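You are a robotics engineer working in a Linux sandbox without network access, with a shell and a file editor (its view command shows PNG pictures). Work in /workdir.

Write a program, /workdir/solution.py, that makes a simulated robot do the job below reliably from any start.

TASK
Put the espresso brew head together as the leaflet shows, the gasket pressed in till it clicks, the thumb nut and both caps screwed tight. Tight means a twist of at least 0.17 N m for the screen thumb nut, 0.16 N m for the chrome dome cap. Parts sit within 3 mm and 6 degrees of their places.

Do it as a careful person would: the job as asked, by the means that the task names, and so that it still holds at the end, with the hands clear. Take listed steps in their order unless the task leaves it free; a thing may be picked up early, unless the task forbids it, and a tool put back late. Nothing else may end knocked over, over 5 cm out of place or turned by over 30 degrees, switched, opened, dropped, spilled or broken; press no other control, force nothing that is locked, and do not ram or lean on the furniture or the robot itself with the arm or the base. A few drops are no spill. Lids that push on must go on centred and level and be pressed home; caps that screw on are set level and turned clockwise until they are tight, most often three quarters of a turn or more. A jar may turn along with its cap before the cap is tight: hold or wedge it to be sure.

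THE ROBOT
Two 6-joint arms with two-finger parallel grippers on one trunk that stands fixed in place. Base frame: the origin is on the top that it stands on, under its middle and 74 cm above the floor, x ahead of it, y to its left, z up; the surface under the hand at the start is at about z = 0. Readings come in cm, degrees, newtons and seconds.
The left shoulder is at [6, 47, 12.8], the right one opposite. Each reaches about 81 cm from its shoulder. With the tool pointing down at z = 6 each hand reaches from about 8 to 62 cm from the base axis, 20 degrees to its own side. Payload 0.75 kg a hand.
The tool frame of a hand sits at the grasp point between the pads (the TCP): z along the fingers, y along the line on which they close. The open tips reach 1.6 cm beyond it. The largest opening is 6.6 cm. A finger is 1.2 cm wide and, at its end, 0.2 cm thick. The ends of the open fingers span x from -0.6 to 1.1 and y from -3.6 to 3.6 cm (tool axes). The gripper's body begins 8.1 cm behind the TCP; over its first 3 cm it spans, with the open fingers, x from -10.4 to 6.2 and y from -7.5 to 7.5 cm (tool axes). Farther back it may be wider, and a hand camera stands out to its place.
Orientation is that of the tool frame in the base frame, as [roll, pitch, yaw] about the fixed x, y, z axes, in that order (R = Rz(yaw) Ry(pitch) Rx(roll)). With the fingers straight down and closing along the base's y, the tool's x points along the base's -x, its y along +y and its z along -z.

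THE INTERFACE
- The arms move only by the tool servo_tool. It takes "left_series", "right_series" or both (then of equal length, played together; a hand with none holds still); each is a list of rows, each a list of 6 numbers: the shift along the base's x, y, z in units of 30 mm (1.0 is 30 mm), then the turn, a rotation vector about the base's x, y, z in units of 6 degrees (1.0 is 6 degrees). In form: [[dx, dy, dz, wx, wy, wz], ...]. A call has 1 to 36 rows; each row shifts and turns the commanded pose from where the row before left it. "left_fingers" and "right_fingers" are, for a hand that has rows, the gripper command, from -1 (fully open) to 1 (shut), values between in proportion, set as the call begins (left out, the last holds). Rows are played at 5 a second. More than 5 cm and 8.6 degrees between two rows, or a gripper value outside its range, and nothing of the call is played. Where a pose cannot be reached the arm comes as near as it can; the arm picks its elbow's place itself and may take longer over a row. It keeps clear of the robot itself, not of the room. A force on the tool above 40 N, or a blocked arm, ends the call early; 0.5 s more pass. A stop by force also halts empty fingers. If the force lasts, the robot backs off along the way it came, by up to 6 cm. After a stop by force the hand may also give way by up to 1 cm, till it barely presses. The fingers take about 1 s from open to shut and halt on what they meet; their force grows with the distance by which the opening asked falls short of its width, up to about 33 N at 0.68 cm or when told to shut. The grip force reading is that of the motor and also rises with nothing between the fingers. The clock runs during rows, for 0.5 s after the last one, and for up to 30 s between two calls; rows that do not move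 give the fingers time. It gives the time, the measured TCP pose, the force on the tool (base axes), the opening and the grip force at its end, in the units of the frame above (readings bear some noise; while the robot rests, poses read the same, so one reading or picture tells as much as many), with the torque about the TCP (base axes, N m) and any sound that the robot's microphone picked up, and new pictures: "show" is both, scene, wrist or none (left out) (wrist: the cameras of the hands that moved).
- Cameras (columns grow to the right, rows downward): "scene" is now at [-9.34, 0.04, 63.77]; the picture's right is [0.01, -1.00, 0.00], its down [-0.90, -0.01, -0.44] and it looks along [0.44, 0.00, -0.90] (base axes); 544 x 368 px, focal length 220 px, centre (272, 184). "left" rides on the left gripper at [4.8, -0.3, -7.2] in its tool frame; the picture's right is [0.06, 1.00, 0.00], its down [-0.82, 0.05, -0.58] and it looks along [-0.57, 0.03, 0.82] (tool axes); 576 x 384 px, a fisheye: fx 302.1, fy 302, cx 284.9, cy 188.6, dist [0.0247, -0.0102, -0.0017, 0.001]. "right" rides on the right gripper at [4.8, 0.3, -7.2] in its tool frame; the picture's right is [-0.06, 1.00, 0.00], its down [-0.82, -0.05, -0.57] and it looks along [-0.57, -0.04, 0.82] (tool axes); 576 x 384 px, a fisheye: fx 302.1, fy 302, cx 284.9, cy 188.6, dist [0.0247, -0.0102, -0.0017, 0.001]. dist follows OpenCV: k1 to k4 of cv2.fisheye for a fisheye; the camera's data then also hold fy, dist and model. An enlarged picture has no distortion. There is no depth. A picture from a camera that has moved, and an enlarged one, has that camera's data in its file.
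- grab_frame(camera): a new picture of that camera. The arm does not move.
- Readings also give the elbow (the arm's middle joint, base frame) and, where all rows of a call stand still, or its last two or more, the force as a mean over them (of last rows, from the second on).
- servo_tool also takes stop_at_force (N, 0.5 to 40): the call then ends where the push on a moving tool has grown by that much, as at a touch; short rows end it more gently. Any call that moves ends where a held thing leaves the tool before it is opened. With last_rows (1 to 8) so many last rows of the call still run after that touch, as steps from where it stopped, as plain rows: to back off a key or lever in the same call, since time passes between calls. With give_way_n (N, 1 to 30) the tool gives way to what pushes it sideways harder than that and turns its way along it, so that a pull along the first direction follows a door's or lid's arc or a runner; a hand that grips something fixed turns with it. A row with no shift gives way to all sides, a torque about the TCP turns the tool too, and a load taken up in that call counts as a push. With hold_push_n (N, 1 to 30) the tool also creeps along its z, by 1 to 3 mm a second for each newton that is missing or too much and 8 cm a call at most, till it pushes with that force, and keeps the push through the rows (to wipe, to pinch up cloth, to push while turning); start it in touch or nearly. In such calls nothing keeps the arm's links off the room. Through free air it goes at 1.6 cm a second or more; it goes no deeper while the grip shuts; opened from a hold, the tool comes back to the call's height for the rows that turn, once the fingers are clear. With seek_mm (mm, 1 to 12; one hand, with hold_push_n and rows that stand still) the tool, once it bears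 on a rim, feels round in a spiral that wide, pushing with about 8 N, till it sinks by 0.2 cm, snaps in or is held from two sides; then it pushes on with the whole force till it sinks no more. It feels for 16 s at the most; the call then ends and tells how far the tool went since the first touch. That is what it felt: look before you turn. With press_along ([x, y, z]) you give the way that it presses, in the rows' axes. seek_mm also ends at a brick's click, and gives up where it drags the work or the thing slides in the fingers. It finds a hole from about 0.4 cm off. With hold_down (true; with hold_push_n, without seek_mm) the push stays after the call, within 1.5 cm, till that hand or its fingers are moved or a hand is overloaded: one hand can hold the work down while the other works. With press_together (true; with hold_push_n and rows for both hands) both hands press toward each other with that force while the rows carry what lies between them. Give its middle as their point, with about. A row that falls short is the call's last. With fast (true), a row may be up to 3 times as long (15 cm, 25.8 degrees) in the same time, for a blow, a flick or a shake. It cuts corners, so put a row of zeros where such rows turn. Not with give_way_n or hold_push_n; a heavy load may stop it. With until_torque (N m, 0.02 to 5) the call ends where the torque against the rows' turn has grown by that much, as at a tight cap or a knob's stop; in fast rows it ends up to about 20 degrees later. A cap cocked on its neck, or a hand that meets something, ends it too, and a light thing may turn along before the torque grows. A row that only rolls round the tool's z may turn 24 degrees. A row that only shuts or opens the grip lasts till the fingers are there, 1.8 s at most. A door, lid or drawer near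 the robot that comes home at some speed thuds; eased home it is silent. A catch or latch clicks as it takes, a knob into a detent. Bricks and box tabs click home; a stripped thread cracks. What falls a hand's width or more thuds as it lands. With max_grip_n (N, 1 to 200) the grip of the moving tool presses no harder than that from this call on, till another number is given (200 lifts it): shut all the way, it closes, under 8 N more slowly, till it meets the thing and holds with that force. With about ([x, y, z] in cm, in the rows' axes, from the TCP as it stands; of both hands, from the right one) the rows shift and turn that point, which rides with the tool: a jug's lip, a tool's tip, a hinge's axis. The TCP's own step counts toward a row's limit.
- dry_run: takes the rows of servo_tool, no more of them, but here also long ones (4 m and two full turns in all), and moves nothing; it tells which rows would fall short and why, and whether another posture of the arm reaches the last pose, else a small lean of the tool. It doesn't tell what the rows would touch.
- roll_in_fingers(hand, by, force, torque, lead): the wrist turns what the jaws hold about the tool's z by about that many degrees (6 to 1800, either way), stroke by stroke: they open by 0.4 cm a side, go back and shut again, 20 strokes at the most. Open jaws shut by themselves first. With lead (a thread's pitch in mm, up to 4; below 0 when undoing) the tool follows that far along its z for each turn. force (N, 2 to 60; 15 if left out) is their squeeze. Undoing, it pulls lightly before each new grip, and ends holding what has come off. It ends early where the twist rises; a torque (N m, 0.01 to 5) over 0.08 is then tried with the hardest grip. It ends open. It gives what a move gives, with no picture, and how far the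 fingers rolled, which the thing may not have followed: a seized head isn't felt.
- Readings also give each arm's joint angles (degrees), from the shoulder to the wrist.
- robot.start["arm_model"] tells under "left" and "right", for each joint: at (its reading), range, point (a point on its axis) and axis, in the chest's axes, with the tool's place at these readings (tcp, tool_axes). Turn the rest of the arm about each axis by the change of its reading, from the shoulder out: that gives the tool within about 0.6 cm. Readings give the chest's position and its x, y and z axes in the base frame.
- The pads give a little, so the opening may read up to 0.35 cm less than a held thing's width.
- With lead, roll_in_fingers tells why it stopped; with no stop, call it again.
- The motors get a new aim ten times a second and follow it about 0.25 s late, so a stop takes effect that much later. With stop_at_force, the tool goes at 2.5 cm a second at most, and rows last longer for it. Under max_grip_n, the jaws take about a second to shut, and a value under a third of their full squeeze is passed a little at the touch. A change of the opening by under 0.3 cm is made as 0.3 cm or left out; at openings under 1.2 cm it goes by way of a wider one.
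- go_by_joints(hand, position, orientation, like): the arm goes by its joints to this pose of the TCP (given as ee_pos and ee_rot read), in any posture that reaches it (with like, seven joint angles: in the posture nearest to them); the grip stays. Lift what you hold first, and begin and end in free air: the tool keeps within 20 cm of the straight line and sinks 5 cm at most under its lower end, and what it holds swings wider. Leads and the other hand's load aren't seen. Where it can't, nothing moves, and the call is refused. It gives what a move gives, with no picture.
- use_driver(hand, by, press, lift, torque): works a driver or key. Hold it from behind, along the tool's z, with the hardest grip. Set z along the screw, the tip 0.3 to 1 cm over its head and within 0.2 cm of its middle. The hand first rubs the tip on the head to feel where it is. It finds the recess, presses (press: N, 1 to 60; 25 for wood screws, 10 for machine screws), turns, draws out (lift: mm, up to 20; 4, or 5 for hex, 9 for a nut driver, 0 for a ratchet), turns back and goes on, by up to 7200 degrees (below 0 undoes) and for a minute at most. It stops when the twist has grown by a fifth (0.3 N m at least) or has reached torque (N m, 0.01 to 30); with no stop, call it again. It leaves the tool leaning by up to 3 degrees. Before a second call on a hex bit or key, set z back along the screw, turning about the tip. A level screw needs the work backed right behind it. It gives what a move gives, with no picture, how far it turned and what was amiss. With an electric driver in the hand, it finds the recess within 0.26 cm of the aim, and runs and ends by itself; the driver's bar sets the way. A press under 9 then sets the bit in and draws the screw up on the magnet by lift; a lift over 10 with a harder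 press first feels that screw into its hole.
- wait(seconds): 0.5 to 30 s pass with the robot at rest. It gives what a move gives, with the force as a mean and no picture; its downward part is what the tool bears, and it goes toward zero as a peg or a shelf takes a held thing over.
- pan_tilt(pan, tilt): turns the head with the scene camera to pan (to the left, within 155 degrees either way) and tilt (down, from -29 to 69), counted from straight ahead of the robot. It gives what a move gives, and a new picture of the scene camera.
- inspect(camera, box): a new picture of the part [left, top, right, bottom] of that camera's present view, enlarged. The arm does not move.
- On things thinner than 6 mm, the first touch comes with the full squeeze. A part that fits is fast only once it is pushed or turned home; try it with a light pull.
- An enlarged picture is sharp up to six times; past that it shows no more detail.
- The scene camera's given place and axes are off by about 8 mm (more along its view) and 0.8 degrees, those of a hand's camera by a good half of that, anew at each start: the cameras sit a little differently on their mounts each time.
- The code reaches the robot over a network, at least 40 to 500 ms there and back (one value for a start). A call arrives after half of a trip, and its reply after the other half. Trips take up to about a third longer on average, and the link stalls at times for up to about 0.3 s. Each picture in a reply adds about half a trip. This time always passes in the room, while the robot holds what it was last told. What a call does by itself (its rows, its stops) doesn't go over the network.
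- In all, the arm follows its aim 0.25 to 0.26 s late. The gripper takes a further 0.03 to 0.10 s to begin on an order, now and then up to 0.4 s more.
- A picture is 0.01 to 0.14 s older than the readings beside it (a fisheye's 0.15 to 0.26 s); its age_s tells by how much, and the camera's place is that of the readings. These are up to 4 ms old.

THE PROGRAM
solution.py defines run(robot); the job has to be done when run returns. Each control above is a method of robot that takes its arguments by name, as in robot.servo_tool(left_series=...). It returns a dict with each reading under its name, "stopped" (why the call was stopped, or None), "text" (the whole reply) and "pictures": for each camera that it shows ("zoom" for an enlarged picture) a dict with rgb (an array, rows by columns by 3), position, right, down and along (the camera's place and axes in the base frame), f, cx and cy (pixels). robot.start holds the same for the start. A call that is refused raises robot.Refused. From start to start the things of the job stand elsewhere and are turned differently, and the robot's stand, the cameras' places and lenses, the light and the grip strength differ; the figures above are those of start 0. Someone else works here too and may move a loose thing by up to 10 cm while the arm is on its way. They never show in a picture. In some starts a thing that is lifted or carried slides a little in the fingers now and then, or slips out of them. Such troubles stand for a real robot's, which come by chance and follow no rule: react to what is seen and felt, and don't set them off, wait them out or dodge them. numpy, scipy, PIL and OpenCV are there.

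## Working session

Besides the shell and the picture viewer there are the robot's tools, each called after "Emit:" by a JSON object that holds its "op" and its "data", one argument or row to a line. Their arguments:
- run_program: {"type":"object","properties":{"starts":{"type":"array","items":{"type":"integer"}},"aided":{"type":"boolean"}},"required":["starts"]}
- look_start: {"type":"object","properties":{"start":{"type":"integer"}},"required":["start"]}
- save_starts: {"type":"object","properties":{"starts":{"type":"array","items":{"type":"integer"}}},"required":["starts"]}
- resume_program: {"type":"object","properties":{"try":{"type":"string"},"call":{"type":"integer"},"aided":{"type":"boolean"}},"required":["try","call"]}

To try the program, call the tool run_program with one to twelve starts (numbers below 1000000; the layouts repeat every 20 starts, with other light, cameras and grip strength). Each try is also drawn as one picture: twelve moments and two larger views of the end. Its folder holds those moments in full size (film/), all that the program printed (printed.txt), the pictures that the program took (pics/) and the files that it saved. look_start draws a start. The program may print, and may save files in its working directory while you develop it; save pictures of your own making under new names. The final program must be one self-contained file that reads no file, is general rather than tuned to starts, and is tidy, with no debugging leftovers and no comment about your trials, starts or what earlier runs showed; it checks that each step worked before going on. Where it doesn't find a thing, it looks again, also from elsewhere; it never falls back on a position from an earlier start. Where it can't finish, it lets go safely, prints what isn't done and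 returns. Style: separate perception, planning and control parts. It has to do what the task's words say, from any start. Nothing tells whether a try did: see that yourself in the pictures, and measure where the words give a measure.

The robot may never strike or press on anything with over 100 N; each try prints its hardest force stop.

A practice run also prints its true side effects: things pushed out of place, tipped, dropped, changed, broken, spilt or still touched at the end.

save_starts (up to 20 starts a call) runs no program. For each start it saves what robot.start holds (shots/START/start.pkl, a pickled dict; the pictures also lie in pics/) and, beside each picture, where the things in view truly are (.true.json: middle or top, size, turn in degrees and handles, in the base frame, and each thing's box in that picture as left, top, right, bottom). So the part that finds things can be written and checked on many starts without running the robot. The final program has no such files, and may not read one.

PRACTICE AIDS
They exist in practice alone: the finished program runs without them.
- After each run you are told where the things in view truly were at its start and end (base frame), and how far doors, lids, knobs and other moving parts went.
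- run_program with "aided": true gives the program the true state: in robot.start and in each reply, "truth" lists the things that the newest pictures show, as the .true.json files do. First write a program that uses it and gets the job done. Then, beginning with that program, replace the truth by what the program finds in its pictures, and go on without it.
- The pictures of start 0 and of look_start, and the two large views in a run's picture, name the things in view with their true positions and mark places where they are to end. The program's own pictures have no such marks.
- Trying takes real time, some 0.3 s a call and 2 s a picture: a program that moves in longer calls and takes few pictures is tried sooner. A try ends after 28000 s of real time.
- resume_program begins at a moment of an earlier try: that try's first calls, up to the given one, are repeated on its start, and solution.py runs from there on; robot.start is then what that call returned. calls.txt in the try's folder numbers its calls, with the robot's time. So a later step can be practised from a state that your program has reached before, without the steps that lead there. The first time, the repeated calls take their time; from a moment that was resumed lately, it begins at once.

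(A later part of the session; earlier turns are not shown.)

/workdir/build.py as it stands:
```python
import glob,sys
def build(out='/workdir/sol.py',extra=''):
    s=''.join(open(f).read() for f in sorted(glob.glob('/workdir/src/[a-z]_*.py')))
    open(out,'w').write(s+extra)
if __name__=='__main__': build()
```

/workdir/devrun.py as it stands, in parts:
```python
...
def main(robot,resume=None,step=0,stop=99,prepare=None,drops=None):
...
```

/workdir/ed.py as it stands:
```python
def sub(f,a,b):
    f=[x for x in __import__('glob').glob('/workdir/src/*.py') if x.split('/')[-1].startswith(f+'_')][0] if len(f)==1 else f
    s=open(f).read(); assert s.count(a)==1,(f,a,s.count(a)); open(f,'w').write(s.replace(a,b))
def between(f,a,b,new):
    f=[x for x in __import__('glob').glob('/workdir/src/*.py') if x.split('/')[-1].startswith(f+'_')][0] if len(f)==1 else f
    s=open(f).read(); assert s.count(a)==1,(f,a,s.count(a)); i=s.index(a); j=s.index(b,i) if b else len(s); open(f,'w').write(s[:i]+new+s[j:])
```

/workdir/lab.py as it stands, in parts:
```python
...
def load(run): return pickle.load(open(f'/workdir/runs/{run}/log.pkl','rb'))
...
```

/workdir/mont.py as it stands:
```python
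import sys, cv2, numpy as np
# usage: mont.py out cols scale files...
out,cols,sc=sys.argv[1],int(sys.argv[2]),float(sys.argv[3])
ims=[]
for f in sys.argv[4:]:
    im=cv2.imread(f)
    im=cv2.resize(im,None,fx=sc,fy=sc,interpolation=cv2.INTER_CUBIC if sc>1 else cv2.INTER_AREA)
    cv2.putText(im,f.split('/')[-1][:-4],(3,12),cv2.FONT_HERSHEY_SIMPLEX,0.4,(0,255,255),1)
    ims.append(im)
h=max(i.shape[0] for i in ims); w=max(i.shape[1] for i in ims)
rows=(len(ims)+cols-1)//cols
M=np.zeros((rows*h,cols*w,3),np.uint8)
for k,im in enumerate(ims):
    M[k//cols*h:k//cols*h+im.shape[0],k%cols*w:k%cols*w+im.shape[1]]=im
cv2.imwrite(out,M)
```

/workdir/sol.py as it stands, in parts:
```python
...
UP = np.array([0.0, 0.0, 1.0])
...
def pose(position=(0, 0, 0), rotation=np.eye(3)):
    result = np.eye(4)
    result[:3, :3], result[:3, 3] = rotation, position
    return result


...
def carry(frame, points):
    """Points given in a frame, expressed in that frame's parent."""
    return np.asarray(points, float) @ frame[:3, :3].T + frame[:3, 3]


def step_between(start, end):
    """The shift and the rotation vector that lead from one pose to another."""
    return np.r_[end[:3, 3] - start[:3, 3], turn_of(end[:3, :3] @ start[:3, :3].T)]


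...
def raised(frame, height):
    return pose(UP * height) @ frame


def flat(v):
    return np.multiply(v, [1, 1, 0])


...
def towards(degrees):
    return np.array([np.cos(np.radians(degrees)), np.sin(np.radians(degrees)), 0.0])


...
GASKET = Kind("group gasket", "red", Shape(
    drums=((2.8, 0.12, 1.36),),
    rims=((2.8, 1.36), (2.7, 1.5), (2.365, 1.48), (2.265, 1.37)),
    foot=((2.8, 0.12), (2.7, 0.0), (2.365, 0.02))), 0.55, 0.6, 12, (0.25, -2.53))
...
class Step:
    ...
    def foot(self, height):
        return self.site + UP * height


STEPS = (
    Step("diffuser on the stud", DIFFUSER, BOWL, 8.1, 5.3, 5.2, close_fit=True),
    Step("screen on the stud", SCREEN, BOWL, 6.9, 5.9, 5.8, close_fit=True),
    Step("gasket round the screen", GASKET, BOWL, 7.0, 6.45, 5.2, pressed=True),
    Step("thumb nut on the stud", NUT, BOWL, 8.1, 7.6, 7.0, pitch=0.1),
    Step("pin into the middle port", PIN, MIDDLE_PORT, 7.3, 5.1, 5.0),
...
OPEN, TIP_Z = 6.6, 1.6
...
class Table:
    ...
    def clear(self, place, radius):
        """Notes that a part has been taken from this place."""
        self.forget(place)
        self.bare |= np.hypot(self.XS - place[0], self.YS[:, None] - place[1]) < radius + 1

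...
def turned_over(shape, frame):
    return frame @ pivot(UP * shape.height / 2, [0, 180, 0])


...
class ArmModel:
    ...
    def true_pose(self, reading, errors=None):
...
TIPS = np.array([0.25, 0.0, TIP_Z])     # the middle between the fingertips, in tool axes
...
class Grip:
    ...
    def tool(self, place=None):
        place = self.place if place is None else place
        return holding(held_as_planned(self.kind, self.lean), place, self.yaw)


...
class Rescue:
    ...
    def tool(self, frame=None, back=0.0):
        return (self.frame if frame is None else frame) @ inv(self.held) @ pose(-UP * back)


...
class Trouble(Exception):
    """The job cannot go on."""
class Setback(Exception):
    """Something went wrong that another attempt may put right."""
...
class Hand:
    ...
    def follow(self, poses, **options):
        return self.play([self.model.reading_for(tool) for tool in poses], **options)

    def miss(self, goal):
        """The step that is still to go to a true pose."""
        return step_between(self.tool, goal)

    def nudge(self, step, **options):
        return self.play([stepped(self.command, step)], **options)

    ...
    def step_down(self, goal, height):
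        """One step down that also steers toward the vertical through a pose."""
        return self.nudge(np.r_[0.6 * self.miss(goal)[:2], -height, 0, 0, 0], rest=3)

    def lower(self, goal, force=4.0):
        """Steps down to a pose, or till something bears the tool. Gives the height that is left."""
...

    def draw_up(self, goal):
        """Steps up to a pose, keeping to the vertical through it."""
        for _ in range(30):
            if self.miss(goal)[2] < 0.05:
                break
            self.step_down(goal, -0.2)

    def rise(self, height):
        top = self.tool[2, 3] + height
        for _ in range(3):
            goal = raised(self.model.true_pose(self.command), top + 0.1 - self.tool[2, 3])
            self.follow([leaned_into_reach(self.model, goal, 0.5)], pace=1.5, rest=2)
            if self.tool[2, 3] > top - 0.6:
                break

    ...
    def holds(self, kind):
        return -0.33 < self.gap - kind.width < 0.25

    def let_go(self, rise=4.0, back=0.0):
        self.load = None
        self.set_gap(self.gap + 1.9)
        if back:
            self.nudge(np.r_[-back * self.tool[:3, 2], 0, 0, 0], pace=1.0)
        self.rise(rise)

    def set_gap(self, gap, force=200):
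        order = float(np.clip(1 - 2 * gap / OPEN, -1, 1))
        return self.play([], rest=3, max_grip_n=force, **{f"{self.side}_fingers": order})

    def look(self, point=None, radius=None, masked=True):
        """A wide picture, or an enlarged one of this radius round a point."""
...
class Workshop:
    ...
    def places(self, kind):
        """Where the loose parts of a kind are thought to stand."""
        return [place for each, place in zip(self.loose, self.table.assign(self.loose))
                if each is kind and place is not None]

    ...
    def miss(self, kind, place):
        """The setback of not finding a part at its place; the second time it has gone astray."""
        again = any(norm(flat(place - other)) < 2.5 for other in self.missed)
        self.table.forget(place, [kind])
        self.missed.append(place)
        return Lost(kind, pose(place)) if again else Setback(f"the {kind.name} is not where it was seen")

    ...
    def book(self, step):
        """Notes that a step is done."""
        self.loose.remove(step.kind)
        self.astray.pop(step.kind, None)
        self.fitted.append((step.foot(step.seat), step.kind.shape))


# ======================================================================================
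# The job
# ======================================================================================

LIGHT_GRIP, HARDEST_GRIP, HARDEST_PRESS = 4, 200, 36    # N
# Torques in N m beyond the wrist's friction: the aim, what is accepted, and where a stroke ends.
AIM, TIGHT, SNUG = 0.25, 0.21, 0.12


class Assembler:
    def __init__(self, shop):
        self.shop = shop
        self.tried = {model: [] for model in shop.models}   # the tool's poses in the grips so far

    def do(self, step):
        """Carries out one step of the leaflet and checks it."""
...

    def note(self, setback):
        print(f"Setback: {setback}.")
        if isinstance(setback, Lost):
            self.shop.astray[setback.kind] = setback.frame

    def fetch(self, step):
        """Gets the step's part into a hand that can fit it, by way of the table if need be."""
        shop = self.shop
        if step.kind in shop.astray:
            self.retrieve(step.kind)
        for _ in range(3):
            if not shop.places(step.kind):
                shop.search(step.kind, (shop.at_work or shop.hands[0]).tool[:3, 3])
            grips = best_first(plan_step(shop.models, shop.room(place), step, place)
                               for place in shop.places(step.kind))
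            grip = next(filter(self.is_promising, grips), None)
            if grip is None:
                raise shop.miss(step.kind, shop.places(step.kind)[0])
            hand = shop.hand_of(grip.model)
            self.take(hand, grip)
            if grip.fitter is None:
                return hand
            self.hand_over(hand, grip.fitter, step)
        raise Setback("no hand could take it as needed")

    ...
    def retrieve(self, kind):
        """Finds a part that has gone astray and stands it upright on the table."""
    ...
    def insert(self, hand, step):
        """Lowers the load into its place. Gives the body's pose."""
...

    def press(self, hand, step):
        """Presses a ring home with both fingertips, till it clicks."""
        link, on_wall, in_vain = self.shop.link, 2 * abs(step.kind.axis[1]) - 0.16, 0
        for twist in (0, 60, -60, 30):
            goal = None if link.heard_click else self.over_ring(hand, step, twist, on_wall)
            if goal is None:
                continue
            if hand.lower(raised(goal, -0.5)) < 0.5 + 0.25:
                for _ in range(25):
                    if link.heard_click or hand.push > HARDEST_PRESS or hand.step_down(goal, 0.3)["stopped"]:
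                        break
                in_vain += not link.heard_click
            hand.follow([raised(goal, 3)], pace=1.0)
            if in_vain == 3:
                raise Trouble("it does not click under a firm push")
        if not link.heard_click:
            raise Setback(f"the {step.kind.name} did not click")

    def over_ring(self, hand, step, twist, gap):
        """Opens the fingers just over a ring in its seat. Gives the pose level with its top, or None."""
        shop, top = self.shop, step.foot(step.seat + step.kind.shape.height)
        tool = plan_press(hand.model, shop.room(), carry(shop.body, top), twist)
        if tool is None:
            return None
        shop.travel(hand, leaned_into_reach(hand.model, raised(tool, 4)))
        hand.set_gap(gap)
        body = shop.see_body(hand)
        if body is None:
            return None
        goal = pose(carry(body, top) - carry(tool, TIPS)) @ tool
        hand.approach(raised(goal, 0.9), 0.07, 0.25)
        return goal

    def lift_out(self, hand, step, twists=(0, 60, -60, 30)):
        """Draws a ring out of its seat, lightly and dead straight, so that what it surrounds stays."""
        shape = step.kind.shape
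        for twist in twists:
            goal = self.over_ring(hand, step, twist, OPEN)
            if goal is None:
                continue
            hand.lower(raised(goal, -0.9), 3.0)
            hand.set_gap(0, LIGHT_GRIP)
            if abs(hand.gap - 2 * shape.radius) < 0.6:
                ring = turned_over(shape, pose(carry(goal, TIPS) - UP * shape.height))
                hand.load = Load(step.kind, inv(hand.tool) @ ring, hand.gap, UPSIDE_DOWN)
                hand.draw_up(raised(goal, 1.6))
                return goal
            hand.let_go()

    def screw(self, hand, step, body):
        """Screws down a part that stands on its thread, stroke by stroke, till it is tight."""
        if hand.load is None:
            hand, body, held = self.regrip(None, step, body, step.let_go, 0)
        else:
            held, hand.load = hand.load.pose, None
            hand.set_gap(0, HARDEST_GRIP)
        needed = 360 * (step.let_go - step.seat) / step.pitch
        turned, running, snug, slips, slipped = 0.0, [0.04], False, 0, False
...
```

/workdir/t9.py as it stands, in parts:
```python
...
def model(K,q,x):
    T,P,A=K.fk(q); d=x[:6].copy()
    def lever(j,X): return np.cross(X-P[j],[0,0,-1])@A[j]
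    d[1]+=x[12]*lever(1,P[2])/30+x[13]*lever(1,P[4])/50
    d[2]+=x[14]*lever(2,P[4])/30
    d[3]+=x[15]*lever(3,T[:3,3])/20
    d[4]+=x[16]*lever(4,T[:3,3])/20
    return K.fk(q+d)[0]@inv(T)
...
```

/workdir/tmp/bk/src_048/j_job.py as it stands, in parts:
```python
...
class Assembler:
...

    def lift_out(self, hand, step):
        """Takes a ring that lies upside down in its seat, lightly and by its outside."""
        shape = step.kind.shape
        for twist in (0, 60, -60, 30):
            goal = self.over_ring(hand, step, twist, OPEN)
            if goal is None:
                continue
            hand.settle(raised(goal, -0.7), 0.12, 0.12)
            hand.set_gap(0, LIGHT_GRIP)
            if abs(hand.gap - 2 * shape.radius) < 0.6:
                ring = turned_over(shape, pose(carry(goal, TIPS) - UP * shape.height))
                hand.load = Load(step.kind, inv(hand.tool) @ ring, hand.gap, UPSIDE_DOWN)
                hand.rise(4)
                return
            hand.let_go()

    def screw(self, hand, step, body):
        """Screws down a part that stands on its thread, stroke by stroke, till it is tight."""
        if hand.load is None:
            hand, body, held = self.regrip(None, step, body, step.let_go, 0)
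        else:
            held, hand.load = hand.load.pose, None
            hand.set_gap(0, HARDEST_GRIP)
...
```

```bash
cd /workdir && grep -v '^ *$' runs/055_start53/printed.txt | cut -c1-150; python3 mont.py tmp/m.png 3 0.8 $(ls runs/055_start53/own/*.png | tail -3)
```

```text
  130 body [1.   0.67] [98, 837] [ 27.38 -17.68  -0.03] yaw -175.1 tilt 0.1 T[27.2, -17.8] z[0.0, 8.1] tilt0 yaw-175.0
  140 lowered left -0.08 miss [-0.01 -0.05] push 5.1
   !! call 164 play<follow<rise ['stopped in row 4 (right hand): the held thing left the tool; the commanded pose is now the measured one']
    141 ['set_gap'] [ 0.06 -0.06 -0.96] 5.55 6.7 ([32.6, -17.3, 6.4], 0) ([32.6, -17.4, 6.0], 180)
    142 ['nudge', 'step_down'] [ 0.03 -0.06 -0.95] 5.55 7.1 ([32.6, -17.3, 6.4], 0) ([32.6, -17.4, 6.0], 180)
    143 ['nudge', 'step_down'] [ 0.01 -0.05 -0.94] 5.55 7.0 ([32.6, -17.3, 6.4], 0) ([32.6, -17.4, 6.0], 180)
    144 ['nudge', 'step_down'] [-0.02 -0.07 -0.86] 5.55 6.6 ([32.6, -17.3, 6.4], 0) ([32.6, -17.4, 6.1], 178)
    145 ['nudge', 'step_down'] [-0.03 -0.05 -0.77] 5.55 6.5 ([32.6, -17.3, 6.4], 1) ([32.6, -17.4, 6.2], 178)
    146 ['nudge', 'step_down'] [-0.02 -0.07 -0.58] 5.55 7.5 ([32.6, -17.3, 6.6], 3) ([32.6, -17.4, 6.4], 178)
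    147 ['nudge', 'step_down'] [-0.03 -0.06 -0.48] 5.55 7.0 ([32.6, -17.3, 6.7], 2) ([32.6, -17.4, 6.5], 178)
    148 ['nudge', 'step_down'] [-0.03 -0.06 -0.36] 5.55 6.5 ([32.6, -17.3, 6.8], 2) ([32.6, -17.4, 6.6], 178)
    149 ['nudge', 'step_down'] [-0.   -0.01 -0.2 ] 5.55 7.0 ([32.6, -17.3, 6.9], 4) ([32.6, -17.4, 6.7], 178)
    150 ['nudge', 'step_down'] [-0.03 -0.01 -0.09] 5.55 6.8 ([32.6, -17.3, 7.0], 4) ([32.6, -17.3, 6.8], 178)
    151 ['nudge', 'step_down'] [-0.03 -0.04  0.  ] 5.55 6.9 ([32.6, -17.3, 7.1], 3) ([32.5, -17.4, 7.0], 178)
    152 ['nudge', 'step_down'] [0.02 0.01 0.18] 5.55 6.9 ([32.6, -17.3, 7.2], 5) ([32.6, -17.3, 7.1], 178)
    153 ['nudge', 'step_down'] [0.02 0.04 0.34] 5.55 7.3 ([32.6, -17.3, 7.3], 7) ([32.6, -17.3, 7.3], 179)
    154 ['nudge', 'step_down'] [-0.02 -0.01  0.43] 5.55 6.8 ([32.6, -17.3, 7.4], 3) ([32.6, -17.4, 7.4], 179)
    155 ['nudge', 'step_down'] [ 0.01 -0.    0.56] 5.55 7.3 ([32.6, -17.3, 7.5], 4) ([32.6, -17.4, 7.5], 179)
    156 ['nudge', 'step_down'] [0.   0.01 0.71] 5.55 6.2 ([32.6, -17.3, 7.6], 7) ([32.6, -17.3, 7.7], 179)
    157 ['nudge', 'step_down'] [-0.03 -0.01  0.88] 5.55 6.7 ([32.6, -17.3, 7.6], 10) ([32.6, -17.4, 7.8], 179)
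    158 ['nudge', 'step_down'] [-0.04  0.02  1.04] 5.55 7.0 ([32.6, -17.3, 7.6], 13) ([32.6, -17.4, 8.0], 179)
    160 ['set_gap'] [-0.05  0.07  1.15] 5.5 15.2 ([32.5, -17.3, 7.6], 13) ([32.5, -17.3, 8.1], 179)
    162 ['nudge', 'step_down'] [-0.07  0.07  1.27] 5.5 15.1 ([32.5, -17.3, 7.6], 14) ([32.5, -17.3, 8.2], 179)
    163 ['nudge', 'step_down'] [-0.05  0.02  1.54] 5.5 15.1 ([32.5, -17.3, 7.6], 14) ([32.5, -17.3, 8.5], 179)
    164 ['follow', 'rise'] [0.04 0.07 4.71] 0.47 0.0 ([32.5, -17.2, 7.6], 13) ([32.8, -17.4, 8.4], 166)
    166 [] [0.03 0.06 4.69] 0.0 26.2 ([32.5, -17.2, 7.6], 13) ([32.8, -17.4, 8.4], 166)
    167 [] [0.03 0.04 4.69] 0.0 25.9 ([32.5, -17.2, 7.6], 13) ([32.8, -17.4, 8.4], 166)
dev done
calls 169 pics 4 cpu 1
```

```bash
cd /workdir && python3 - <<'E'
import json,numpy as np
np.set_printoptions(precision=2,suppress=True)
for n in (166,175,182,188,193,199,204,211,218,221,228,259):
    j=json.load(open('runs/049_start102/pics/%03d_zoom.json'%n))
    print(n,{k:np.round(v,2).tolist() for k,v in j.items() if k in('position','right','along','down')})
E
sed -n 140,160p runs/049_start102/calls.txt | tr '\n' ';'; grep -l "gasket has gone astray" runs/*/printed.txt | while read f; do grep -q INJECT $f || echo $f; done; for f in runs/0[2-4]*/printed.txt; do grep -q INJECT $f || grep -H "^Setback.*gone astray" $f; done | cut -c6-90
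```

```text
166 {'position': [31.61, 36.51, 10.95], 'right': [0.42, 0.91, -0.03], 'down': [0.75, -0.33, 0.57], 'along': [0.51, -0.26, -0.82]}
175 {'position': [31.54, 36.37, 9.77], 'right': [0.42, 0.91, -0.02], 'down': [0.75, -0.33, 0.57], 'along': [0.51, -0.25, -0.82]}
182 {'position': [27.06, 35.68, 30.03], 'right': [0.45, 0.89, -0.03], 'down': [0.75, -0.35, 0.56], 'along': [0.49, -0.27, -0.83]}
188 {'position': [32.11, 23.39, 30.36], 'right': [-0.96, 0.29, 0.03], 'down': [0.25, 0.78, 0.57], 'along': [0.14, 0.55, -0.82]}
193 {'position': [40.09, 38.72, 30.03], 'right': [0.8, -0.6, -0.01], 'down': [-0.46, -0.64, 0.62], 'along': [-0.37, -0.49, -0.79]}
199 {'position': [27.35, 36.25, 16.69], 'right': [0.41, 0.91, -0.03], 'down': [0.75, -0.32, 0.58], 'along': [0.52, -0.26, -0.82]}
204 {'position': [31.49, 27.41, 16.79], 'right': [-0.97, 0.24, 0.02], 'down': [0.21, 0.8, 0.56], 'along': [0.12, 0.55, -0.83]}
211 {'position': [36.66, 38.97, 16.5], 'right': [0.83, -0.56, -0.0], 'down': [-0.44, -0.66, 0.61], 'along': [-0.34, -0.51, -0.79]}
218 {'position': [37.83, 32.84, 16.74], 'right': [0.59, 0.8, -0.02], 'down': [0.79, -0.59, -0.15], 'along': [-0.13, 0.07, -0.99]}
221 {'position': [37.94, 32.79, 13.48], 'right': [0.6, 0.8, -0.02], 'down': [0.79, -0.59, -0.15], 'along': [-0.13, 0.07, -0.99]}
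228 {'position': [27.88, 42.59, 7.15], 'right': [0.6, 0.8, -0.03], 'down': [0.12, -0.06, 0.99], 'along': [0.79, -0.59, -0.14]}
259 {'position': [27.54, 37.37, 16.66], 'right': [0.36, 0.93, -0.03], 'down': [0.76, -0.28, 0.58], 'along': [0.53, -0.23, -0.81]}
140 198.3 s inspect;141 199.6 s servo_tool;142 200.6 s servo_tool;143 201.6 s servo_tool;144 202.5 s servo_tool;145 203.4 s servo_tool;146 204.4 s servo_tool;147 206.7 s servo_tool;148 206.8 s inspect;149 207.2 s dry_run;150 208.9 s servo_tool;151 209.0 s dry_run;152 209.1 s dry_run;153 211.2 s servo_tool;154 213.2 s servo_tool;155 213.3 s inspect;156 213.5 s dry_run;157 213.7 s dry_run;158 218.3 s servo_tool;159 219.5 s servo_tool;160 219.5 s inspect;runs/044_start70/printed.txt
runs/045_start86/printed.txt
runs/048_start53/printed.txt
runs/049_start102/printed.txt
runs/049_start92/printed.txt
runs/051_start53/printed.txt
runs/052_start53/printed.txt
038_start56/printed.txt:Setback: the brass diffuser has gone astray.
038_start56/printed.txt:Setback: the brass diffuser has gone astray.
044_start70/printed.txt:Setback: the group gasket has gone astray.
045_start82/printed.txt:Setback: the thumb nut has gone astray.
045_start86/printed.txt:Setback: the group gasket has gone astray.
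045_start86/printed.txt:Setback: the dome cap has gone astray.
045_start87/printed.txt:Setback: the shower screen has gone astray.
048_start53/printed.txt:Setback: the group gasket has gone astray.
048_start53/printed.txt:Setback: the group gasket has gone astray.
048_start53/printed.txt:Setback: the group gasket has gone astray.
049_start100/printed.txt:Setback: the valve pin has gone astray.
049_start102/printed.txt:Setback: the group gasket has gone astray.
049_start92/printed.txt:Setback: the group gasket has gone astray.
049_start92/printed.txt:Setback: the dome cap has gone astray.
```

```bash
cd /workdir && cat > solution.py <<'E'
import sys; sys.path.insert(0,'/workdir')
import devrun
from devrun import *
def show(r,h,goal,n0):
    for l in r.log[n0:]:
        if l['name'] not in('servo_tool','wait'): continue
        s=l['reply']; rd=pose(s[h.side+'_ee_pos'],Rotation.from_euler('xyz',s[h.side+'_ee_rot'],degrees=True).as_matrix())
        T={t['name'].split()[-1]:(t['centre'],t['tilt']) for t in s.get('truth',[]) if 'gasket' in t['name'] or 'shower' in t['name']}
        print('   ',l['n'],l['tag'].split('<')[-1][:9],-step_between(h.model.true_pose(rd),goal)[:3],s[h.side+'_finger_gap'],s[h.side+'_gripper_force'],T.get('screen'),T.get('gasket'))
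def prepare(r,shop,a):
    for h in shop.hands: h.command=h.reading; h.load=None
    h=shop.at_work=min(shop.hands,key=lambda h:h.tool[2,3])
    goal=a.over_ring(h,STEPS[2],0,OPEN)
    h.lower(raised(goal,-0.9),3.0)
    n0=len(r.log)
    h.set_gap(0,4)
    for z in (-0.1,0.6):
        h.draw_up(raised(goal,z))
        for ax in (0,1):
            for k in (1,-2,1): h.nudge(np.r_[0.25*k*flat(goal[:3,ax]),0,0,0],rest=2)
    h.draw_up(raised(goal,1.05))
    h.nudge(np.r_[1.6*flat(goal[:3,0]),0,0,0],pace=0.5,rest=2); h.look(carry(goal,TIPS),5)
    h.set_gap(0,15); h.look(carry(goal,TIPS),5)
    h.rise(3); h.look(carry(h.tool,TIPS),5)
    for k in range(2): r.wait(seconds=2)
    show(r,h,goal,n0)
def run(robot): devrun.main(robot,resume='037_start53',step=2,stop=2,prepare=prepare)
E
```

```text
(no output)
```

Emit:
{"op": "resume_program", "data": {
  "try": "048_start53",
  "call": 384,
  "aided": true
}}

```text
start 53: the program ran to its end; ended at 769 s after 52 calls; force stops 0; side effects: none; picture: runs/056_start53/film.png
truly, at the start (base frame, cm): brew head body middle [27.2, -17.6, 4.1], turned -174.0 degrees; brass diffuser middle [22.0, 5.7, 0.8], turned 26.0 degrees; shower screen middle [35.0, -5.1, 0.6], turned 19.0 degrees; brass valve pin middle [27.1, -44.0, 2.0], turned 141.0 degrees; valve spring middle [1.1, -27.6, 1.2], turned 56.0 degrees; blue jet filter middle [30.7, -29.9, 2.0], turned -179.0 degrees; group gasket middle [25.7, 21.0, 0.8], turned -123.0 degrees; screen thumb nut middle [6.2, 23.5, 0.7], turned 28.0 degrees; chrome dome cap middle [18.8, -0.6, 1.7], turned -20.0 degrees; chrome dome cap middle [25.0, -34.2, 1.7], turned -65.0 degrees; leaflet middle [54.3, -14.4, 13.3], turned -95.0 degrees
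truly, at the end (base frame, cm): brew head body middle [27.2, -17.8, 4.1], turned -175.0 degrees; brass diffuser middle [32.6, -17.3, 6.0], turned 0.0 degrees; shower screen middle [32.6, -17.3, 6.4], turned 11.0 degrees; brass valve pin middle [27.1, -44.0, 2.0], turned 141.0 degrees; valve spring middle [1.1, -27.6, 1.2], turned 56.0 degrees; blue jet filter middle [30.7, -29.9, 2.0], turned -179.0 degrees; group gasket middle [31.5, -18.8, 7.2], turned -127.0 degrees; screen thumb nut middle [6.2, 23.5, 0.7], turned 28.0 degrees; chrome dome cap middle [18.8, -0.6, 1.7], turned -20.0 degrees; chrome dome cap middle [25.0, -34.2, 1.7], turned -65.0 degrees
                                                                                                                                                                                                                                                                                                                                                                                                                                                                                                                                                                                                                                                                                                                                                                                                                                                                                                                                                                                                                                                                                                                                                                                                                                                                                                                                                                                                                                                                                                                                                                                                                                                                                                                                                                                                  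                                                                                                                                                                                                                                                                                                                                                                                                                                                                                                                                                                                                                                                                                                                                                                          
calls 178 pics 4 cpu 1
```

```bash
cd /workdir && grep -v '^ *$' runs/056_start53/printed.txt | cut -c1-150; python3 mont.py tmp/m.png 3 0.8 $(ls runs/056_start53/own/*.png | tail -3)
```

```text
  130 body [1.   0.67] [98, 837] [ 27.38 -17.67   0.01] yaw -175.1 tilt 0.1 T[27.2, -17.8] z[0.0, 8.1] tilt0 yaw-175.0
  140 lowered left -0.11 miss [-0.01 -0.05] push 5.0
   !! call 173 play<follow<rise ['stopped in row 4 (right hand): the held thing left the tool; the commanded pose is now the measured one']
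    141 set_gap [ 0.02 -0.02 -1.01] 5.55 4.2 ([32.6, -17.3, 6.4], 0) ([32.6, -17.4, 6.0], 180)
    142 draw_up [-0.01 -0.03 -1.  ] 5.55 3.9 ([32.6, -17.3, 6.4], 0) ([32.6, -17.4, 6.0], 180)
    143 draw_up [-0.01 -0.03 -1.  ] 5.55 3.6 ([32.6, -17.3, 6.4], 0) ([32.6, -17.4, 6.0], 180)
    144 draw_up [-0.03 -0.04 -0.96] 5.55 4.2 ([32.6, -17.3, 6.4], 0) ([32.6, -17.4, 6.0], 179)
    145 draw_up [-0.01 -0.05 -0.79] 5.55 4.1 ([32.6, -17.3, 6.5], 2) ([32.6, -17.4, 6.2], 177)
    146 draw_up [-0.03 -0.08 -0.64] 5.55 4.6 ([32.6, -17.3, 6.6], 3) ([32.6, -17.4, 6.3], 177)
    147 draw_up [-0.01 -0.05 -0.57] 5.55 4.0 ([32.6, -17.3, 6.7], 2) ([32.6, -17.4, 6.4], 178)
    148 draw_up [-0.01 -0.06 -0.47] 5.55 4.2 ([32.6, -17.3, 6.8], 2) ([32.6, -17.4, 6.5], 178)
    149 draw_up [ 0.   -0.05 -0.27] 5.55 4.1 ([32.6, -17.3, 6.9], 4) ([32.6, -17.4, 6.7], 178)
    150 draw_up [ 0.01 -0.01 -0.11] 5.55 3.5 ([32.6, -17.3, 7.0], 5) ([32.6, -17.4, 6.8], 178)
    151 nudge [-0.01 -0.   -0.09] 5.55 4.2 ([32.6, -17.3, 6.4], 0) ([32.6, -17.3, 6.9], 178)
    152 nudge [0.1  0.13 0.11] 5.55 4.8 ([32.6, -17.3, 6.4], 0) ([32.7, -17.2, 7.1], 178)
    153 nudge [0.1  0.14 0.13] 5.55 4.7 ([32.7, -17.3, 6.4], 0) ([32.7, -17.2, 7.1], 178)
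    154 nudge [0.05 0.2  0.08] 5.55 3.7 ([32.6, -17.2, 6.4], 0) ([32.6, -17.1, 7.1], 178)
    155 nudge [0.16 0.07 0.11] 5.55 4.2 ([32.7, -17.3, 6.4], 0) ([32.7, -17.3, 7.1], 178)
    156 nudge [0.06 0.15 0.13] 5.55 4.3 ([32.7, -17.2, 6.4], 0) ([32.6, -17.2, 7.1], 178)
    157 draw_up [0.05 0.14 0.14] 5.55 3.7 ([32.7, -17.2, 6.4], 0) ([32.6, -17.2, 7.1], 178)
    158 draw_up [-0.02  0.07  0.18] 5.55 4.6 ([32.6, -17.2, 6.4], 0) ([32.6, -17.3, 7.1], 178)
    159 draw_up [-0.07  0.02  0.21] 5.55 4.2 ([32.6, -17.3, 6.4], 0) ([32.5, -17.3, 7.2], 178)
    160 draw_up [-0.06 -0.03  0.3 ] 5.55 4.5 ([32.6, -17.3, 6.4], 1) ([32.5, -17.4, 7.3], 178)
    161 draw_up [-0.06 -0.02  0.51] 5.55 4.6 ([32.6, -17.3, 6.5], 4) ([32.5, -17.4, 7.5], 178)
    162 draw_up [-0.06 -0.04  0.67] 5.55 4.1 ([32.6, -17.3, 6.6], 6) ([32.5, -17.4, 7.6], 178)
    163 nudge [-0.06 -0.05  1.01] 5.55 3.9 ([32.6, -17.3, 6.4], 0) ([32.5, -17.4, 8.0], 178)
    164 nudge [0.13 0.07 1.47] 5.47 6.5 ([32.6, -17.3, 6.4], 0) ([32.7, -17.3, 8.1], 178)
    165 nudge [0.11 0.06 1.47] 5.53 4.4 ([32.6, -17.3, 6.4], 0) ([32.7, -17.3, 8.1], 178)
    166 nudge [0.03 0.13 1.47] 5.53 4.8 ([32.6, -17.3, 6.4], 0) ([32.6, -17.2, 8.1], 178)
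    167 nudge [ 0.25 -0.12  1.5 ] 5.53 4.7 ([32.6, -17.3, 6.4], 0) ([32.8, -17.5, 8.1], 178)
    168 nudge [0.14 0.01 1.5 ] 5.53 4.8 ([32.6, -17.3, 6.4], 0) ([32.7, -17.3, 8.1], 178)
    169 nudge [-0.94 -1.17  1.12] 5.53 4.3 ([32.6, -17.3, 6.4], 0) ([31.6, -18.5, 7.7], 177)
    171 set_gap [-0.96 -1.18  1.13] 5.47 14.7 ([32.6, -17.3, 6.4], 0) ([31.6, -18.5, 7.7], 177)
    173 rise [-1.2  -1.35  4.  ] 3.48 0.2 ([32.6, -17.3, 6.4], 0) ([31.5, -18.8, 7.2], 153)
    175   [-1.23 -1.34  3.99] 0.0 8.1 ([32.6, -17.3, 6.4], 0) ([31.5, -18.8, 7.2], 153)
    176   [-1.23 -1.34  3.98] 0.0 7.8 ([32.6, -17.3, 6.4], 0) ([31.5, -18.8, 7.2], 153)
dev done
calls 178 pics 4 cpu 1
```

```bash
cd /workdir && cat > /tmp/e.py <<'E'
from ed import *
between('j','    def press(self','    def over_ring(','''    def press(self, hand, step):
        """Presses a ring home with both fingertips, till it clicks."""
        link, on_wall, in_vain = self.shop.link, 2 * abs(step.kind.axis[1]) - 0.16, 0
        for twist in RING_TWISTS:
            goal = None if link.heard_click or in_vain > 1 else self.over_ring(hand, step, twist, on_wall)
            if goal is None:
                continue
            if hand.lower(raised(goal, -0.5)) < 0.5 + 0.25:
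                for _ in range(25):
                    if link.heard_click or hand.push > HARDEST_PRESS or hand.step_down(goal, 0.3)["stopped"]:
                        break
                in_vain += 1
            hand.follow([raised(goal, 3)], pace=1.0)
        if not link.heard_click:
            if in_vain > 1:
                self.lift_out(hand, step)
            raise Setback(f"the {step.kind.name} did not click")

''')
between('j','    def lift_out(','    def screw(','''    def lift_out(self, hand, step):
        """Hangs a ring that does not click on the stud, to be turned over: it takes one way up only.

        In its seat it offers only its outside to the fingers, and so it can be held only round the stud.
        """
        shop, shape = self.shop, step.kind.shape
        if self.lifts == 3:
            raise Trouble("it does not click under a firm push")
        self.lifts += 1
        for twist in RING_TWISTS:
            goal = self.over_ring(hand, step, twist, OPEN)
            if goal is not None:
                hand.lower(raised(goal, -0.9), 3.0)
                hand.set_gap(0, LIGHT_GRIP)
                hand.ease_up(raised(goal, 1.1))
                aside = pose(1.6 * flat(goal[:3, 0])) @ raised(goal, 1.1)
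                hand.nudge(hand.miss(aside) * [1, 1, 0, 0, 0, 0], pace=0.5, rest=2)
                hand.let_go()
                shop.astray[step.kind] = turned_over(shape, pose(carry(aside, TIPS) - UP * shape.height))
                return

''')
between('h','    def draw_up(','    def rise(','''    def ease_up(self, goal):
        """Steps straight up to a pose, swaying a little so that nothing clings to what it holds."""
        for count in range(30):
            if self.miss(goal)[2] < 0.05:
                break
            self.step_down(pose(0.25 * towards(150 * count)) @ goal, -0.2)

''')
sub('j','''AIM, TIGHT, SNUG = 0.25, 0.21, 0.12
''','''AIM, TIGHT, SNUG = 0.25, 0.21, 0.12
RING_TWISTS = (0, 60, -60, 30)      # of the hand over the gasket, tried in turn
''')
sub('j','''   # the tool's poses in the grips so far
''','''   # the tool's poses in the grips so far
        self.lifts = 0      # of the gasket out of its seat
''')
sub('j','''            self.retrieve(step.kind)
        for _ in range(3):''','''            self.retrieve(step.kind)
            if step.pressed:    # it may have dragged along the part that it goes round
                self.redo(STEPS[STEPS.index(step) - 1])
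        for _ in range(3):''')
sub('j','''    def note(self, setback):''','''    def redo(self, step):
        """Checks an earlier step anew, and carries it out again if its part has left its seat."""
        self.shop.unbook(step)
        self.do(step)

    def note(self, setback):''')
sub('i','''        self.fitted.append((step.foot(step.seat), step.kind.shape))''','''        self.fitted.append((step.foot(step.seat), step.kind.shape))

    def unbook(self, step):
        """Notes that the last step that was done is in doubt."""
        self.loose.append(step.kind)
        self.astray[step.kind] = self.body @ pose(self.fitted.pop()[0])''')
E
PYTHONPATH=. python3 /tmp/e.py && python3 build.py && cat > solution.py <<'E'
import sys; sys.path.insert(0,'/workdir')
import devrun
from devrun import *
def show(r,h,n0):
    for l in r.log[n0:]:
        if l['name'] not in('servo_tool','wait'): continue
        s=l['reply']
        T={t['name'].split()[-1]:(t['centre'],t['tilt']) for t in s.get('truth',[]) if 'gasket' in t['name'] or 'shower' in t['name']}
        print('   ',l['n'],l['tag'].split('<')[-2][:9],s[h.side+'_ee_pos'],s[h.side+'_finger_gap'],T.get('screen'),T.get('gasket'))
def prepare(r,shop,a):
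    for h in shop.hands: h.command=h.reading; h.load=None
    h=shop.at_work=min(shop.hands,key=lambda h:h.tool[2,3])
    shop.table.clear(shop.places(GASKET)[0],2.8)
    a.lift_out(h,STEPS[2]); show(r,h,10)
def run(robot): devrun.main(robot,resume='037_start53',step=2,stop=3,prepare=prepare)
E
```

```text
(no output)
```

Emit:
{"op": "resume_program", "data": {
  "try": "048_start53",
  "call": 384,
  "aided": true
}}

```text
start 53: the program ran to its end; ended at 1254 s after 315 calls; force stops 0; side effects: none; picture: runs/057_start53/film.png
truly, at the start (base frame, cm): brew head body middle [27.2, -17.6, 4.1], turned -174.0 degrees; brass diffuser middle [22.0, 5.7, 0.8], turned 26.0 degrees; shower screen middle [35.0, -5.1, 0.6], turned 19.0 degrees; brass valve pin middle [27.1, -44.0, 2.0], turned 141.0 degrees; valve spring middle [1.1, -27.6, 1.2], turned 56.0 degrees; blue jet filter middle [30.7, -29.9, 2.0], turned -179.0 degrees; group gasket middle [25.7, 21.0, 0.8], turned -123.0 degrees; screen thumb nut middle [6.2, 23.5, 0.7], turned 28.0 degrees; chrome dome cap middle [18.8, -0.6, 1.7], turned -20.0 degrees; chrome dome cap middle [25.0, -34.2, 1.7], turned -65.0 degrees; leaflet middle [54.3, -14.4, 13.3], turned -95.0 degrees
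truly, at the end (base frame, cm): brew head body middle [27.2, -17.8, 4.1], turned -175.0 degrees; brass diffuser middle [32.7, -17.3, 6.0], turned 2.0 degrees; shower screen middle [32.7, -17.3, 6.4], turned 16.0 degrees; brass valve pin middle [27.1, -44.0, 2.0], turned 141.0 degrees; valve spring middle [1.1, -27.6, 1.2], turned 56.0 degrees; blue jet filter middle [30.7, -29.9, 2.0], turned -179.0 degrees; group gasket middle [32.6, -17.3, 6.0], turned -95.0 degrees; screen thumb nut middle [6.2, 23.5, 0.7], turned 28.0 degrees; chrome dome cap middle [18.8, -0.6, 1.7], turned -20.0 degrees; chrome dome cap middle [25.0, -34.2, 1.7], turned -65.0 degrees
                                                                                                                                                                                                                                                                                                                                                                                                                                                                                                                                                                                                                                                                                                                                                                                                                                                                                                                                                                                                                                                                                                                                                                                                                                                                                                                                                                                                                                                                                                                                                                                                                                                                                                                                                                                                   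                                                                                                                                                                                                                                                                                                                                                                                                                                                                                                                                                                                                                                                                                                                                                                       
calls 441 pics 56 cpu 71
```

```bash
cd /workdir && grep -v '^ *$' runs/057_start53/printed.txt | cut -c1-170
```

```text
  130 body [1.   0.67] [98, 837] [ 27.38 -17.67   0.01] yaw -175.1 tilt 0.1 T[27.2, -17.8] z[0.0, 8.1] tilt0 yaw-175.0
  140 lowered left -0.08 miss [-0.02 -0.04] push 5.0
    137 lower [33.13, -17.0, 7.91] 6.6 ([32.6, -17.3, 6.4], 0) ([32.6, -17.3, 6.0], 180)
    138 lower [33.14, -16.96, 7.53] 6.6 ([32.6, -17.3, 6.4], 0) ([32.6, -17.3, 6.0], 180)
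    139 lower [33.17, -16.96, 7.31] 6.6 ([32.6, -17.3, 6.4], 0) ([32.6, -17.3, 6.0], 180)
    140 lower [33.16, -16.95, 7.31] 6.6 ([32.6, -17.3, 6.4], 0) ([32.6, -17.3, 6.0], 180)
    141 set_gap [33.04, -16.91, 7.29] 5.55 ([32.6, -17.3, 6.4], 0) ([32.5, -17.2, 6.0], 180)
    142 ease_up [33.19, -17.05, 7.28] 5.55 ([32.6, -17.3, 6.4], 0) ([32.6, -17.4, 6.0], 180)
    143 ease_up [33.16, -17.08, 7.29] 5.55 ([32.6, -17.3, 6.4], 0) ([32.6, -17.4, 6.0], 180)
    144 ease_up [33.15, -17.09, 7.31] 5.55 ([32.6, -17.3, 6.4], 0) ([32.6, -17.4, 6.0], 180)
    145 ease_up [33.13, -17.08, 7.57] 5.55 ([32.6, -17.3, 6.4], 0) ([32.6, -17.4, 6.2], 178)
    146 ease_up [33.15, -17.09, 7.65] 5.55 ([32.6, -17.3, 6.4], 1) ([32.6, -17.4, 6.3], 178)
    147 ease_up [33.16, -17.0, 7.88] 5.55 ([32.6, -17.3, 6.4], 0) ([32.6, -17.3, 6.5], 178)
    148 ease_up [33.13, -17.03, 7.9] 5.55 ([32.6, -17.3, 6.4], 0) ([32.6, -17.3, 6.6], 178)
    149 ease_up [33.1, -17.06, 7.97] 5.55 ([32.6, -17.3, 6.4], 0) ([32.6, -17.4, 6.6], 178)
    150 ease_up [33.09, -16.96, 8.18] 5.55 ([32.6, -17.3, 6.4], 0) ([32.6, -17.3, 6.8], 178)
    151 ease_up [33.07, -17.0, 8.24] 5.55 ([32.6, -17.3, 6.4], 0) ([32.5, -17.3, 6.9], 178)
    152 ease_up [33.17, -16.93, 8.47] 5.55 ([32.6, -17.3, 6.4], 0) ([32.6, -17.2, 7.2], 178)
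    153 ease_up [33.15, -16.95, 8.52] 5.55 ([32.6, -17.3, 6.4], 0) ([32.6, -17.3, 7.2], 178)
    154 ease_up [33.16, -17.04, 8.61] 5.55 ([32.6, -17.3, 6.4], 0) ([32.6, -17.4, 7.3], 179)
    155 ease_up [33.2, -17.05, 8.81] 5.55 ([32.6, -17.3, 6.4], 0) ([32.6, -17.3, 7.5], 179)
    156 ease_up [33.16, -17.07, 8.96] 5.55 ([32.6, -17.3, 6.4], 0) ([32.6, -17.4, 7.6], 179)
    157 ease_up [33.21, -17.02, 9.16] 5.55 ([32.6, -17.3, 6.4], 0) ([32.7, -17.3, 7.8], 179)
    158 ease_up [33.15, -17.12, 9.56] 5.53 ([32.6, -17.3, 6.4], 0) ([32.6, -17.4, 8.1], 179)
    159 nudge [32.22, -17.97, 9.87] 5.35 ([32.6, -17.3, 6.4], 0) ([31.7, -18.2, 7.8], 178)
    160 let_go [32.21, -18.02, 9.91] 6.6 ([32.6, -17.3, 6.4], 0) ([31.4, -18.3, 7.3], 159)
    161 let_go [32.06, -18.21, 13.48] 6.6 ([32.6, -17.3, 6.4], 0) ([31.4, -18.3, 7.3], 159)
== CK 2 call 161 t 742.9 cpu 1
STEP 2 gasket round the screen
  165 body [0.98 0.67] [112, 990] [ 27.39 -17.68  -0.08] yaw -175.0 tilt 0.2 T[27.2, -17.8] z[0.0, 8.1] tilt0 yaw-175.0
  166 onbody 0.22 None at 5.83  T[31.4, -18.3] z[5.4, 9.2] tilt159 yaw-123.0
  171 body [0.89 0.72] [133, 1049] [ 27.4  -17.69   0.02] yaw -175.0 tilt 0.5 T[27.2, -17.8] z[0.0, 8.1] tilt0 yaw-175.0
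  172 onbody 0.19 None at 5.83  T[31.4, -18.3] z[5.4, 9.2] tilt159 yaw-123.0
  177 body [0.97 0.63] [115, 967] [ 27.39 -17.66  -0.03] yaw -175.0 tilt 0.1 T[27.2, -17.8] z[0.0, 8.1] tilt0 yaw-175.0
  178 onbody 0.19 None at 5.83  T[31.4, -18.3] z[5.4, 9.2] tilt159 yaw-123.0
  193 suspects False [[32.0, -22.0], [19.0, -30.0], [11.0, -39.0]]
  208 examine [ 32.32 -21.6    2.9 ] 0.89 [ 32.66 -23.22   2.57] tilt 96 yaw -85 T[31.4, -18.3] z[5.4, 9.2] tilt159 yaw-123.0 cpu 9
  224 examine [ 18.79 -29.55   1.1 ] 0.70 [ 18.67 -31.33   2.02] tilt 74 yaw -1 T[31.4, -18.3] z[5.4, 9.2] tilt159 yaw-123.0 cpu 16
  224 examine [ 10.74 -38.7    1.1 ] 0.00 None T[31.4, -18.3] z[5.4, 9.2] tilt159 yaw-123.0 cpu 17
  239 examine [ 32.87 -17.18   6.8 ] 2.16 [ 31.64 -18.23   7.18] tilt 159 yaw 42 T[31.4, -18.3] z[5.4, 9.2] tilt159 yaw-123.0 cpu 38
  239 TRACKED group gasket [ 31.64 -18.23   7.18] tilt 159 yaw 42
 241 grab right group gasket cost 12.5 width 0.6 -> posture 1 stance [ 39.34  51.89   8.73  -9.76 -15.77   2.72] cpu 44
  245 stray 0.87 [ 31.65 -18.24   7.13] tilt 159 yaw 42 T[31.4, -18.3] z[5.4, 9.2] tilt159 yaw-123.0
  248 stray 0.82 [ 31.69 -18.24   7.16] tilt 159 yaw 42 T[31.4, -18.3] z[5.4, 9.2] tilt159 yaw-123.0
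 250 grabbed None gap 0.57
  253 load 0.53 gap 0.57 top [-0.54 -2.46  1.97] axis [-34.3   1. ] foot [ 35.5  -39.62   7.4 ] T[35.2, -38.9] z[3.9, 10.9] tilt90 yaw17.0
  260 lowered left 0.53 miss [0.06 0.04] push 5.8
 263 PUT DOWN right [ 33.25 -42.17   8.12]
  278 suspects False [[35.0, -39.0]]
  294 examine [ 35.4  -38.87   1.1 ] 1.39 [ 35.3  -38.96   2.73] tilt 92 yaw 104 T[35.2, -39.0] z[-0.5, 6.2] tilt90 yaw15.0 cpu 52
  294 TRACKED group gasket [ 35.3  -38.96   2.8 ] tilt 90 yaw 104
 296 grab right group gasket cost 1.3 width 0.6 -> posture 0 stance [ 32.96  17.43   3.8  -93.33  -3.03 -51.91] cpu 52
  300 stray 0.74 [ 35.29 -39.06   2.73] tilt 90 yaw 104 T[35.2, -39.0] z[-0.5, 6.2] tilt90 yaw15.0
  303 stray 0.66 [ 35.23 -39.09   2.76] tilt 90 yaw 104 T[35.2, -39.0] z[-0.5, 6.2] tilt90 yaw15.0
 305 grabbed None gap 0.57
  308 load 0.68 gap 0.57 top [ 0.37 -2.47  0.81] axis [33.1  2. ] foot [ 35.58 -38.52   4.58] T[35.6, -38.5] z[4.5, 6.3] tilt2
  315 lowered left 0.55 miss [0.   0.09] push 9.4
 317 PUT DOWN right [ 32.25 -38.56   5.36]
  332 suspects False [[35.0, -39.0], [53.0, -35.0], [20.0, -35.0]]
  348 examine [ 35.13 -38.99   1.1 ] 2.26 [ 35.09 -39.01   0.73] tilt 0 yaw 162 T[35.0, -39.1] z[0.0, 1.5] tilt0 cpu 61
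  348 TRACKED group gasket [ 35.09 -39.01   0.75] tilt 0 yaw 45
== CK 1 call 348 t 1099.1 cpu 62
STEP 1 screen on the stud
  353 body [0.97 0.7 ] [115, 1026] [ 27.42 -17.66  -0.04] yaw -175.0 tilt 0.2 T[27.2, -17.8] z[0.0, 8.1] tilt0 yaw-175.0
  354 onbody 0.81 [0.09 0.09 0.09] at 5.85 tilt 0.6 T[32.6, -17.3] z[5.8, 7.0] tilt0
  359 body [0.86 0.69] [133, 1048] [ 27.4  -17.67   0.01] yaw -175.0 tilt 0.3 T[27.2, -17.8] z[0.0, 8.1] tilt0 yaw-175.0
  360 onbody 0.83 [ 0.04  0.04 -0.15] at 5.85 tilt 0.5 T[32.6, -17.3] z[5.8, 7.0] tilt0
  365 body [1.   0.64] [116, 974] [ 27.43 -17.7   -0.02] yaw -175.0 tilt 0.1 T[27.2, -17.8] z[0.0, 8.1] tilt0 yaw-175.0
  366 onbody 0.72 [ 0.12 -0.01  0.06] at 5.85 tilt 1.9 T[32.6, -17.3] z[5.8, 7.0] tilt0
  370 body [0.91 0.65] [160, 1093] [ 27.4  -17.68  -0.02] yaw -175.0 tilt 0.1 T[27.2, -17.8] z[0.0, 8.1] tilt0 yaw-175.0
  371 onbody 0.78 [0.15 0.   0.14] at 5.80 tilt 0.4 T[32.6, -17.3] z[5.8, 7.0] tilt0
 372 take right group gasket [ 35.09 -39.01   0.  ]  twist 30 lean 0 cost 0.3
  377 part 0.82 [ 35.12 -39.    -0.01] T[35.0, -39.1] z[0.0, 1.5] tilt0
  380 part 0.89 [ 35.05 -39.05  -0.01] T[35.0, -39.1] z[0.0, 1.5] tilt0
  384 load 0.87 gap 0.53 top [ 0.28 -2.51  0.84] axis [0.2 0.2] foot [ 34.84 -39.05  -0.03] T[34.8, -39.1] z[0.0, 1.5] tilt0
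  387 load 0.80 gap 0.53 top [ 0.28 -2.51  0.85] axis [0.3 0.2] foot [ 33.65 -17.    12.44] T[33.4, -17.1] z[12.4, 14.2] tilt2
  388 body [1.   0.72] [60, 587] [ 27.44 -17.67  -0.02] yaw -175.0 tilt 0.2 T[27.2, -17.8] z[0.0, 8.1] tilt0 yaw-175.0
  402 lowered left 0.26 miss [-0.03 -0.1 ] push 4.0
  406 load 0.80 gap 0.53 top [ 0.24 -2.5   0.78] axis [-1.9  1. ] foot [ 33.35 -17.16  10.88] T[33.2, -17.2] z[10.8, 12.7] tilt3
  407 body [1.   0.72] [58, 541] [ 27.37 -17.7   -0.06] yaw -175.0 tilt 0.2 T[27.2, -17.8] z[0.0, 8.1] tilt0 yaw-175.0
  417 lowered left -0.20 miss [-0.04 -0.05] push 2.7
  424 body [1.   0.68] [99, 829] [ 27.39 -17.68  -0.  ] yaw -175.1 tilt 0.3 T[27.2, -17.8] z[0.0, 8.1] tilt0 yaw-175.0
  432 lowered left 0.53 miss [ 0.02 -0.05] push 8.4
   !! call 436 play<nudge<step_down<press ['heard: snap']
  437 pressed [([-5.39, -5.53, 25.86], 'snap')]
  438 body [0.99 0.68] [88, 804] [ 27.38 -17.69  -0.02] yaw -175.1 tilt 0.2 T[27.2, -17.8] z[0.0, 8.1] tilt0 yaw-175.0
  439 onbody 0.68 [ 0.04 -0.   -0.11] at 5.20 tilt 0.2 T[32.6, -17.3] z[5.2, 6.7] tilt0
dev done
calls 441 pics 56 cpu 71
```

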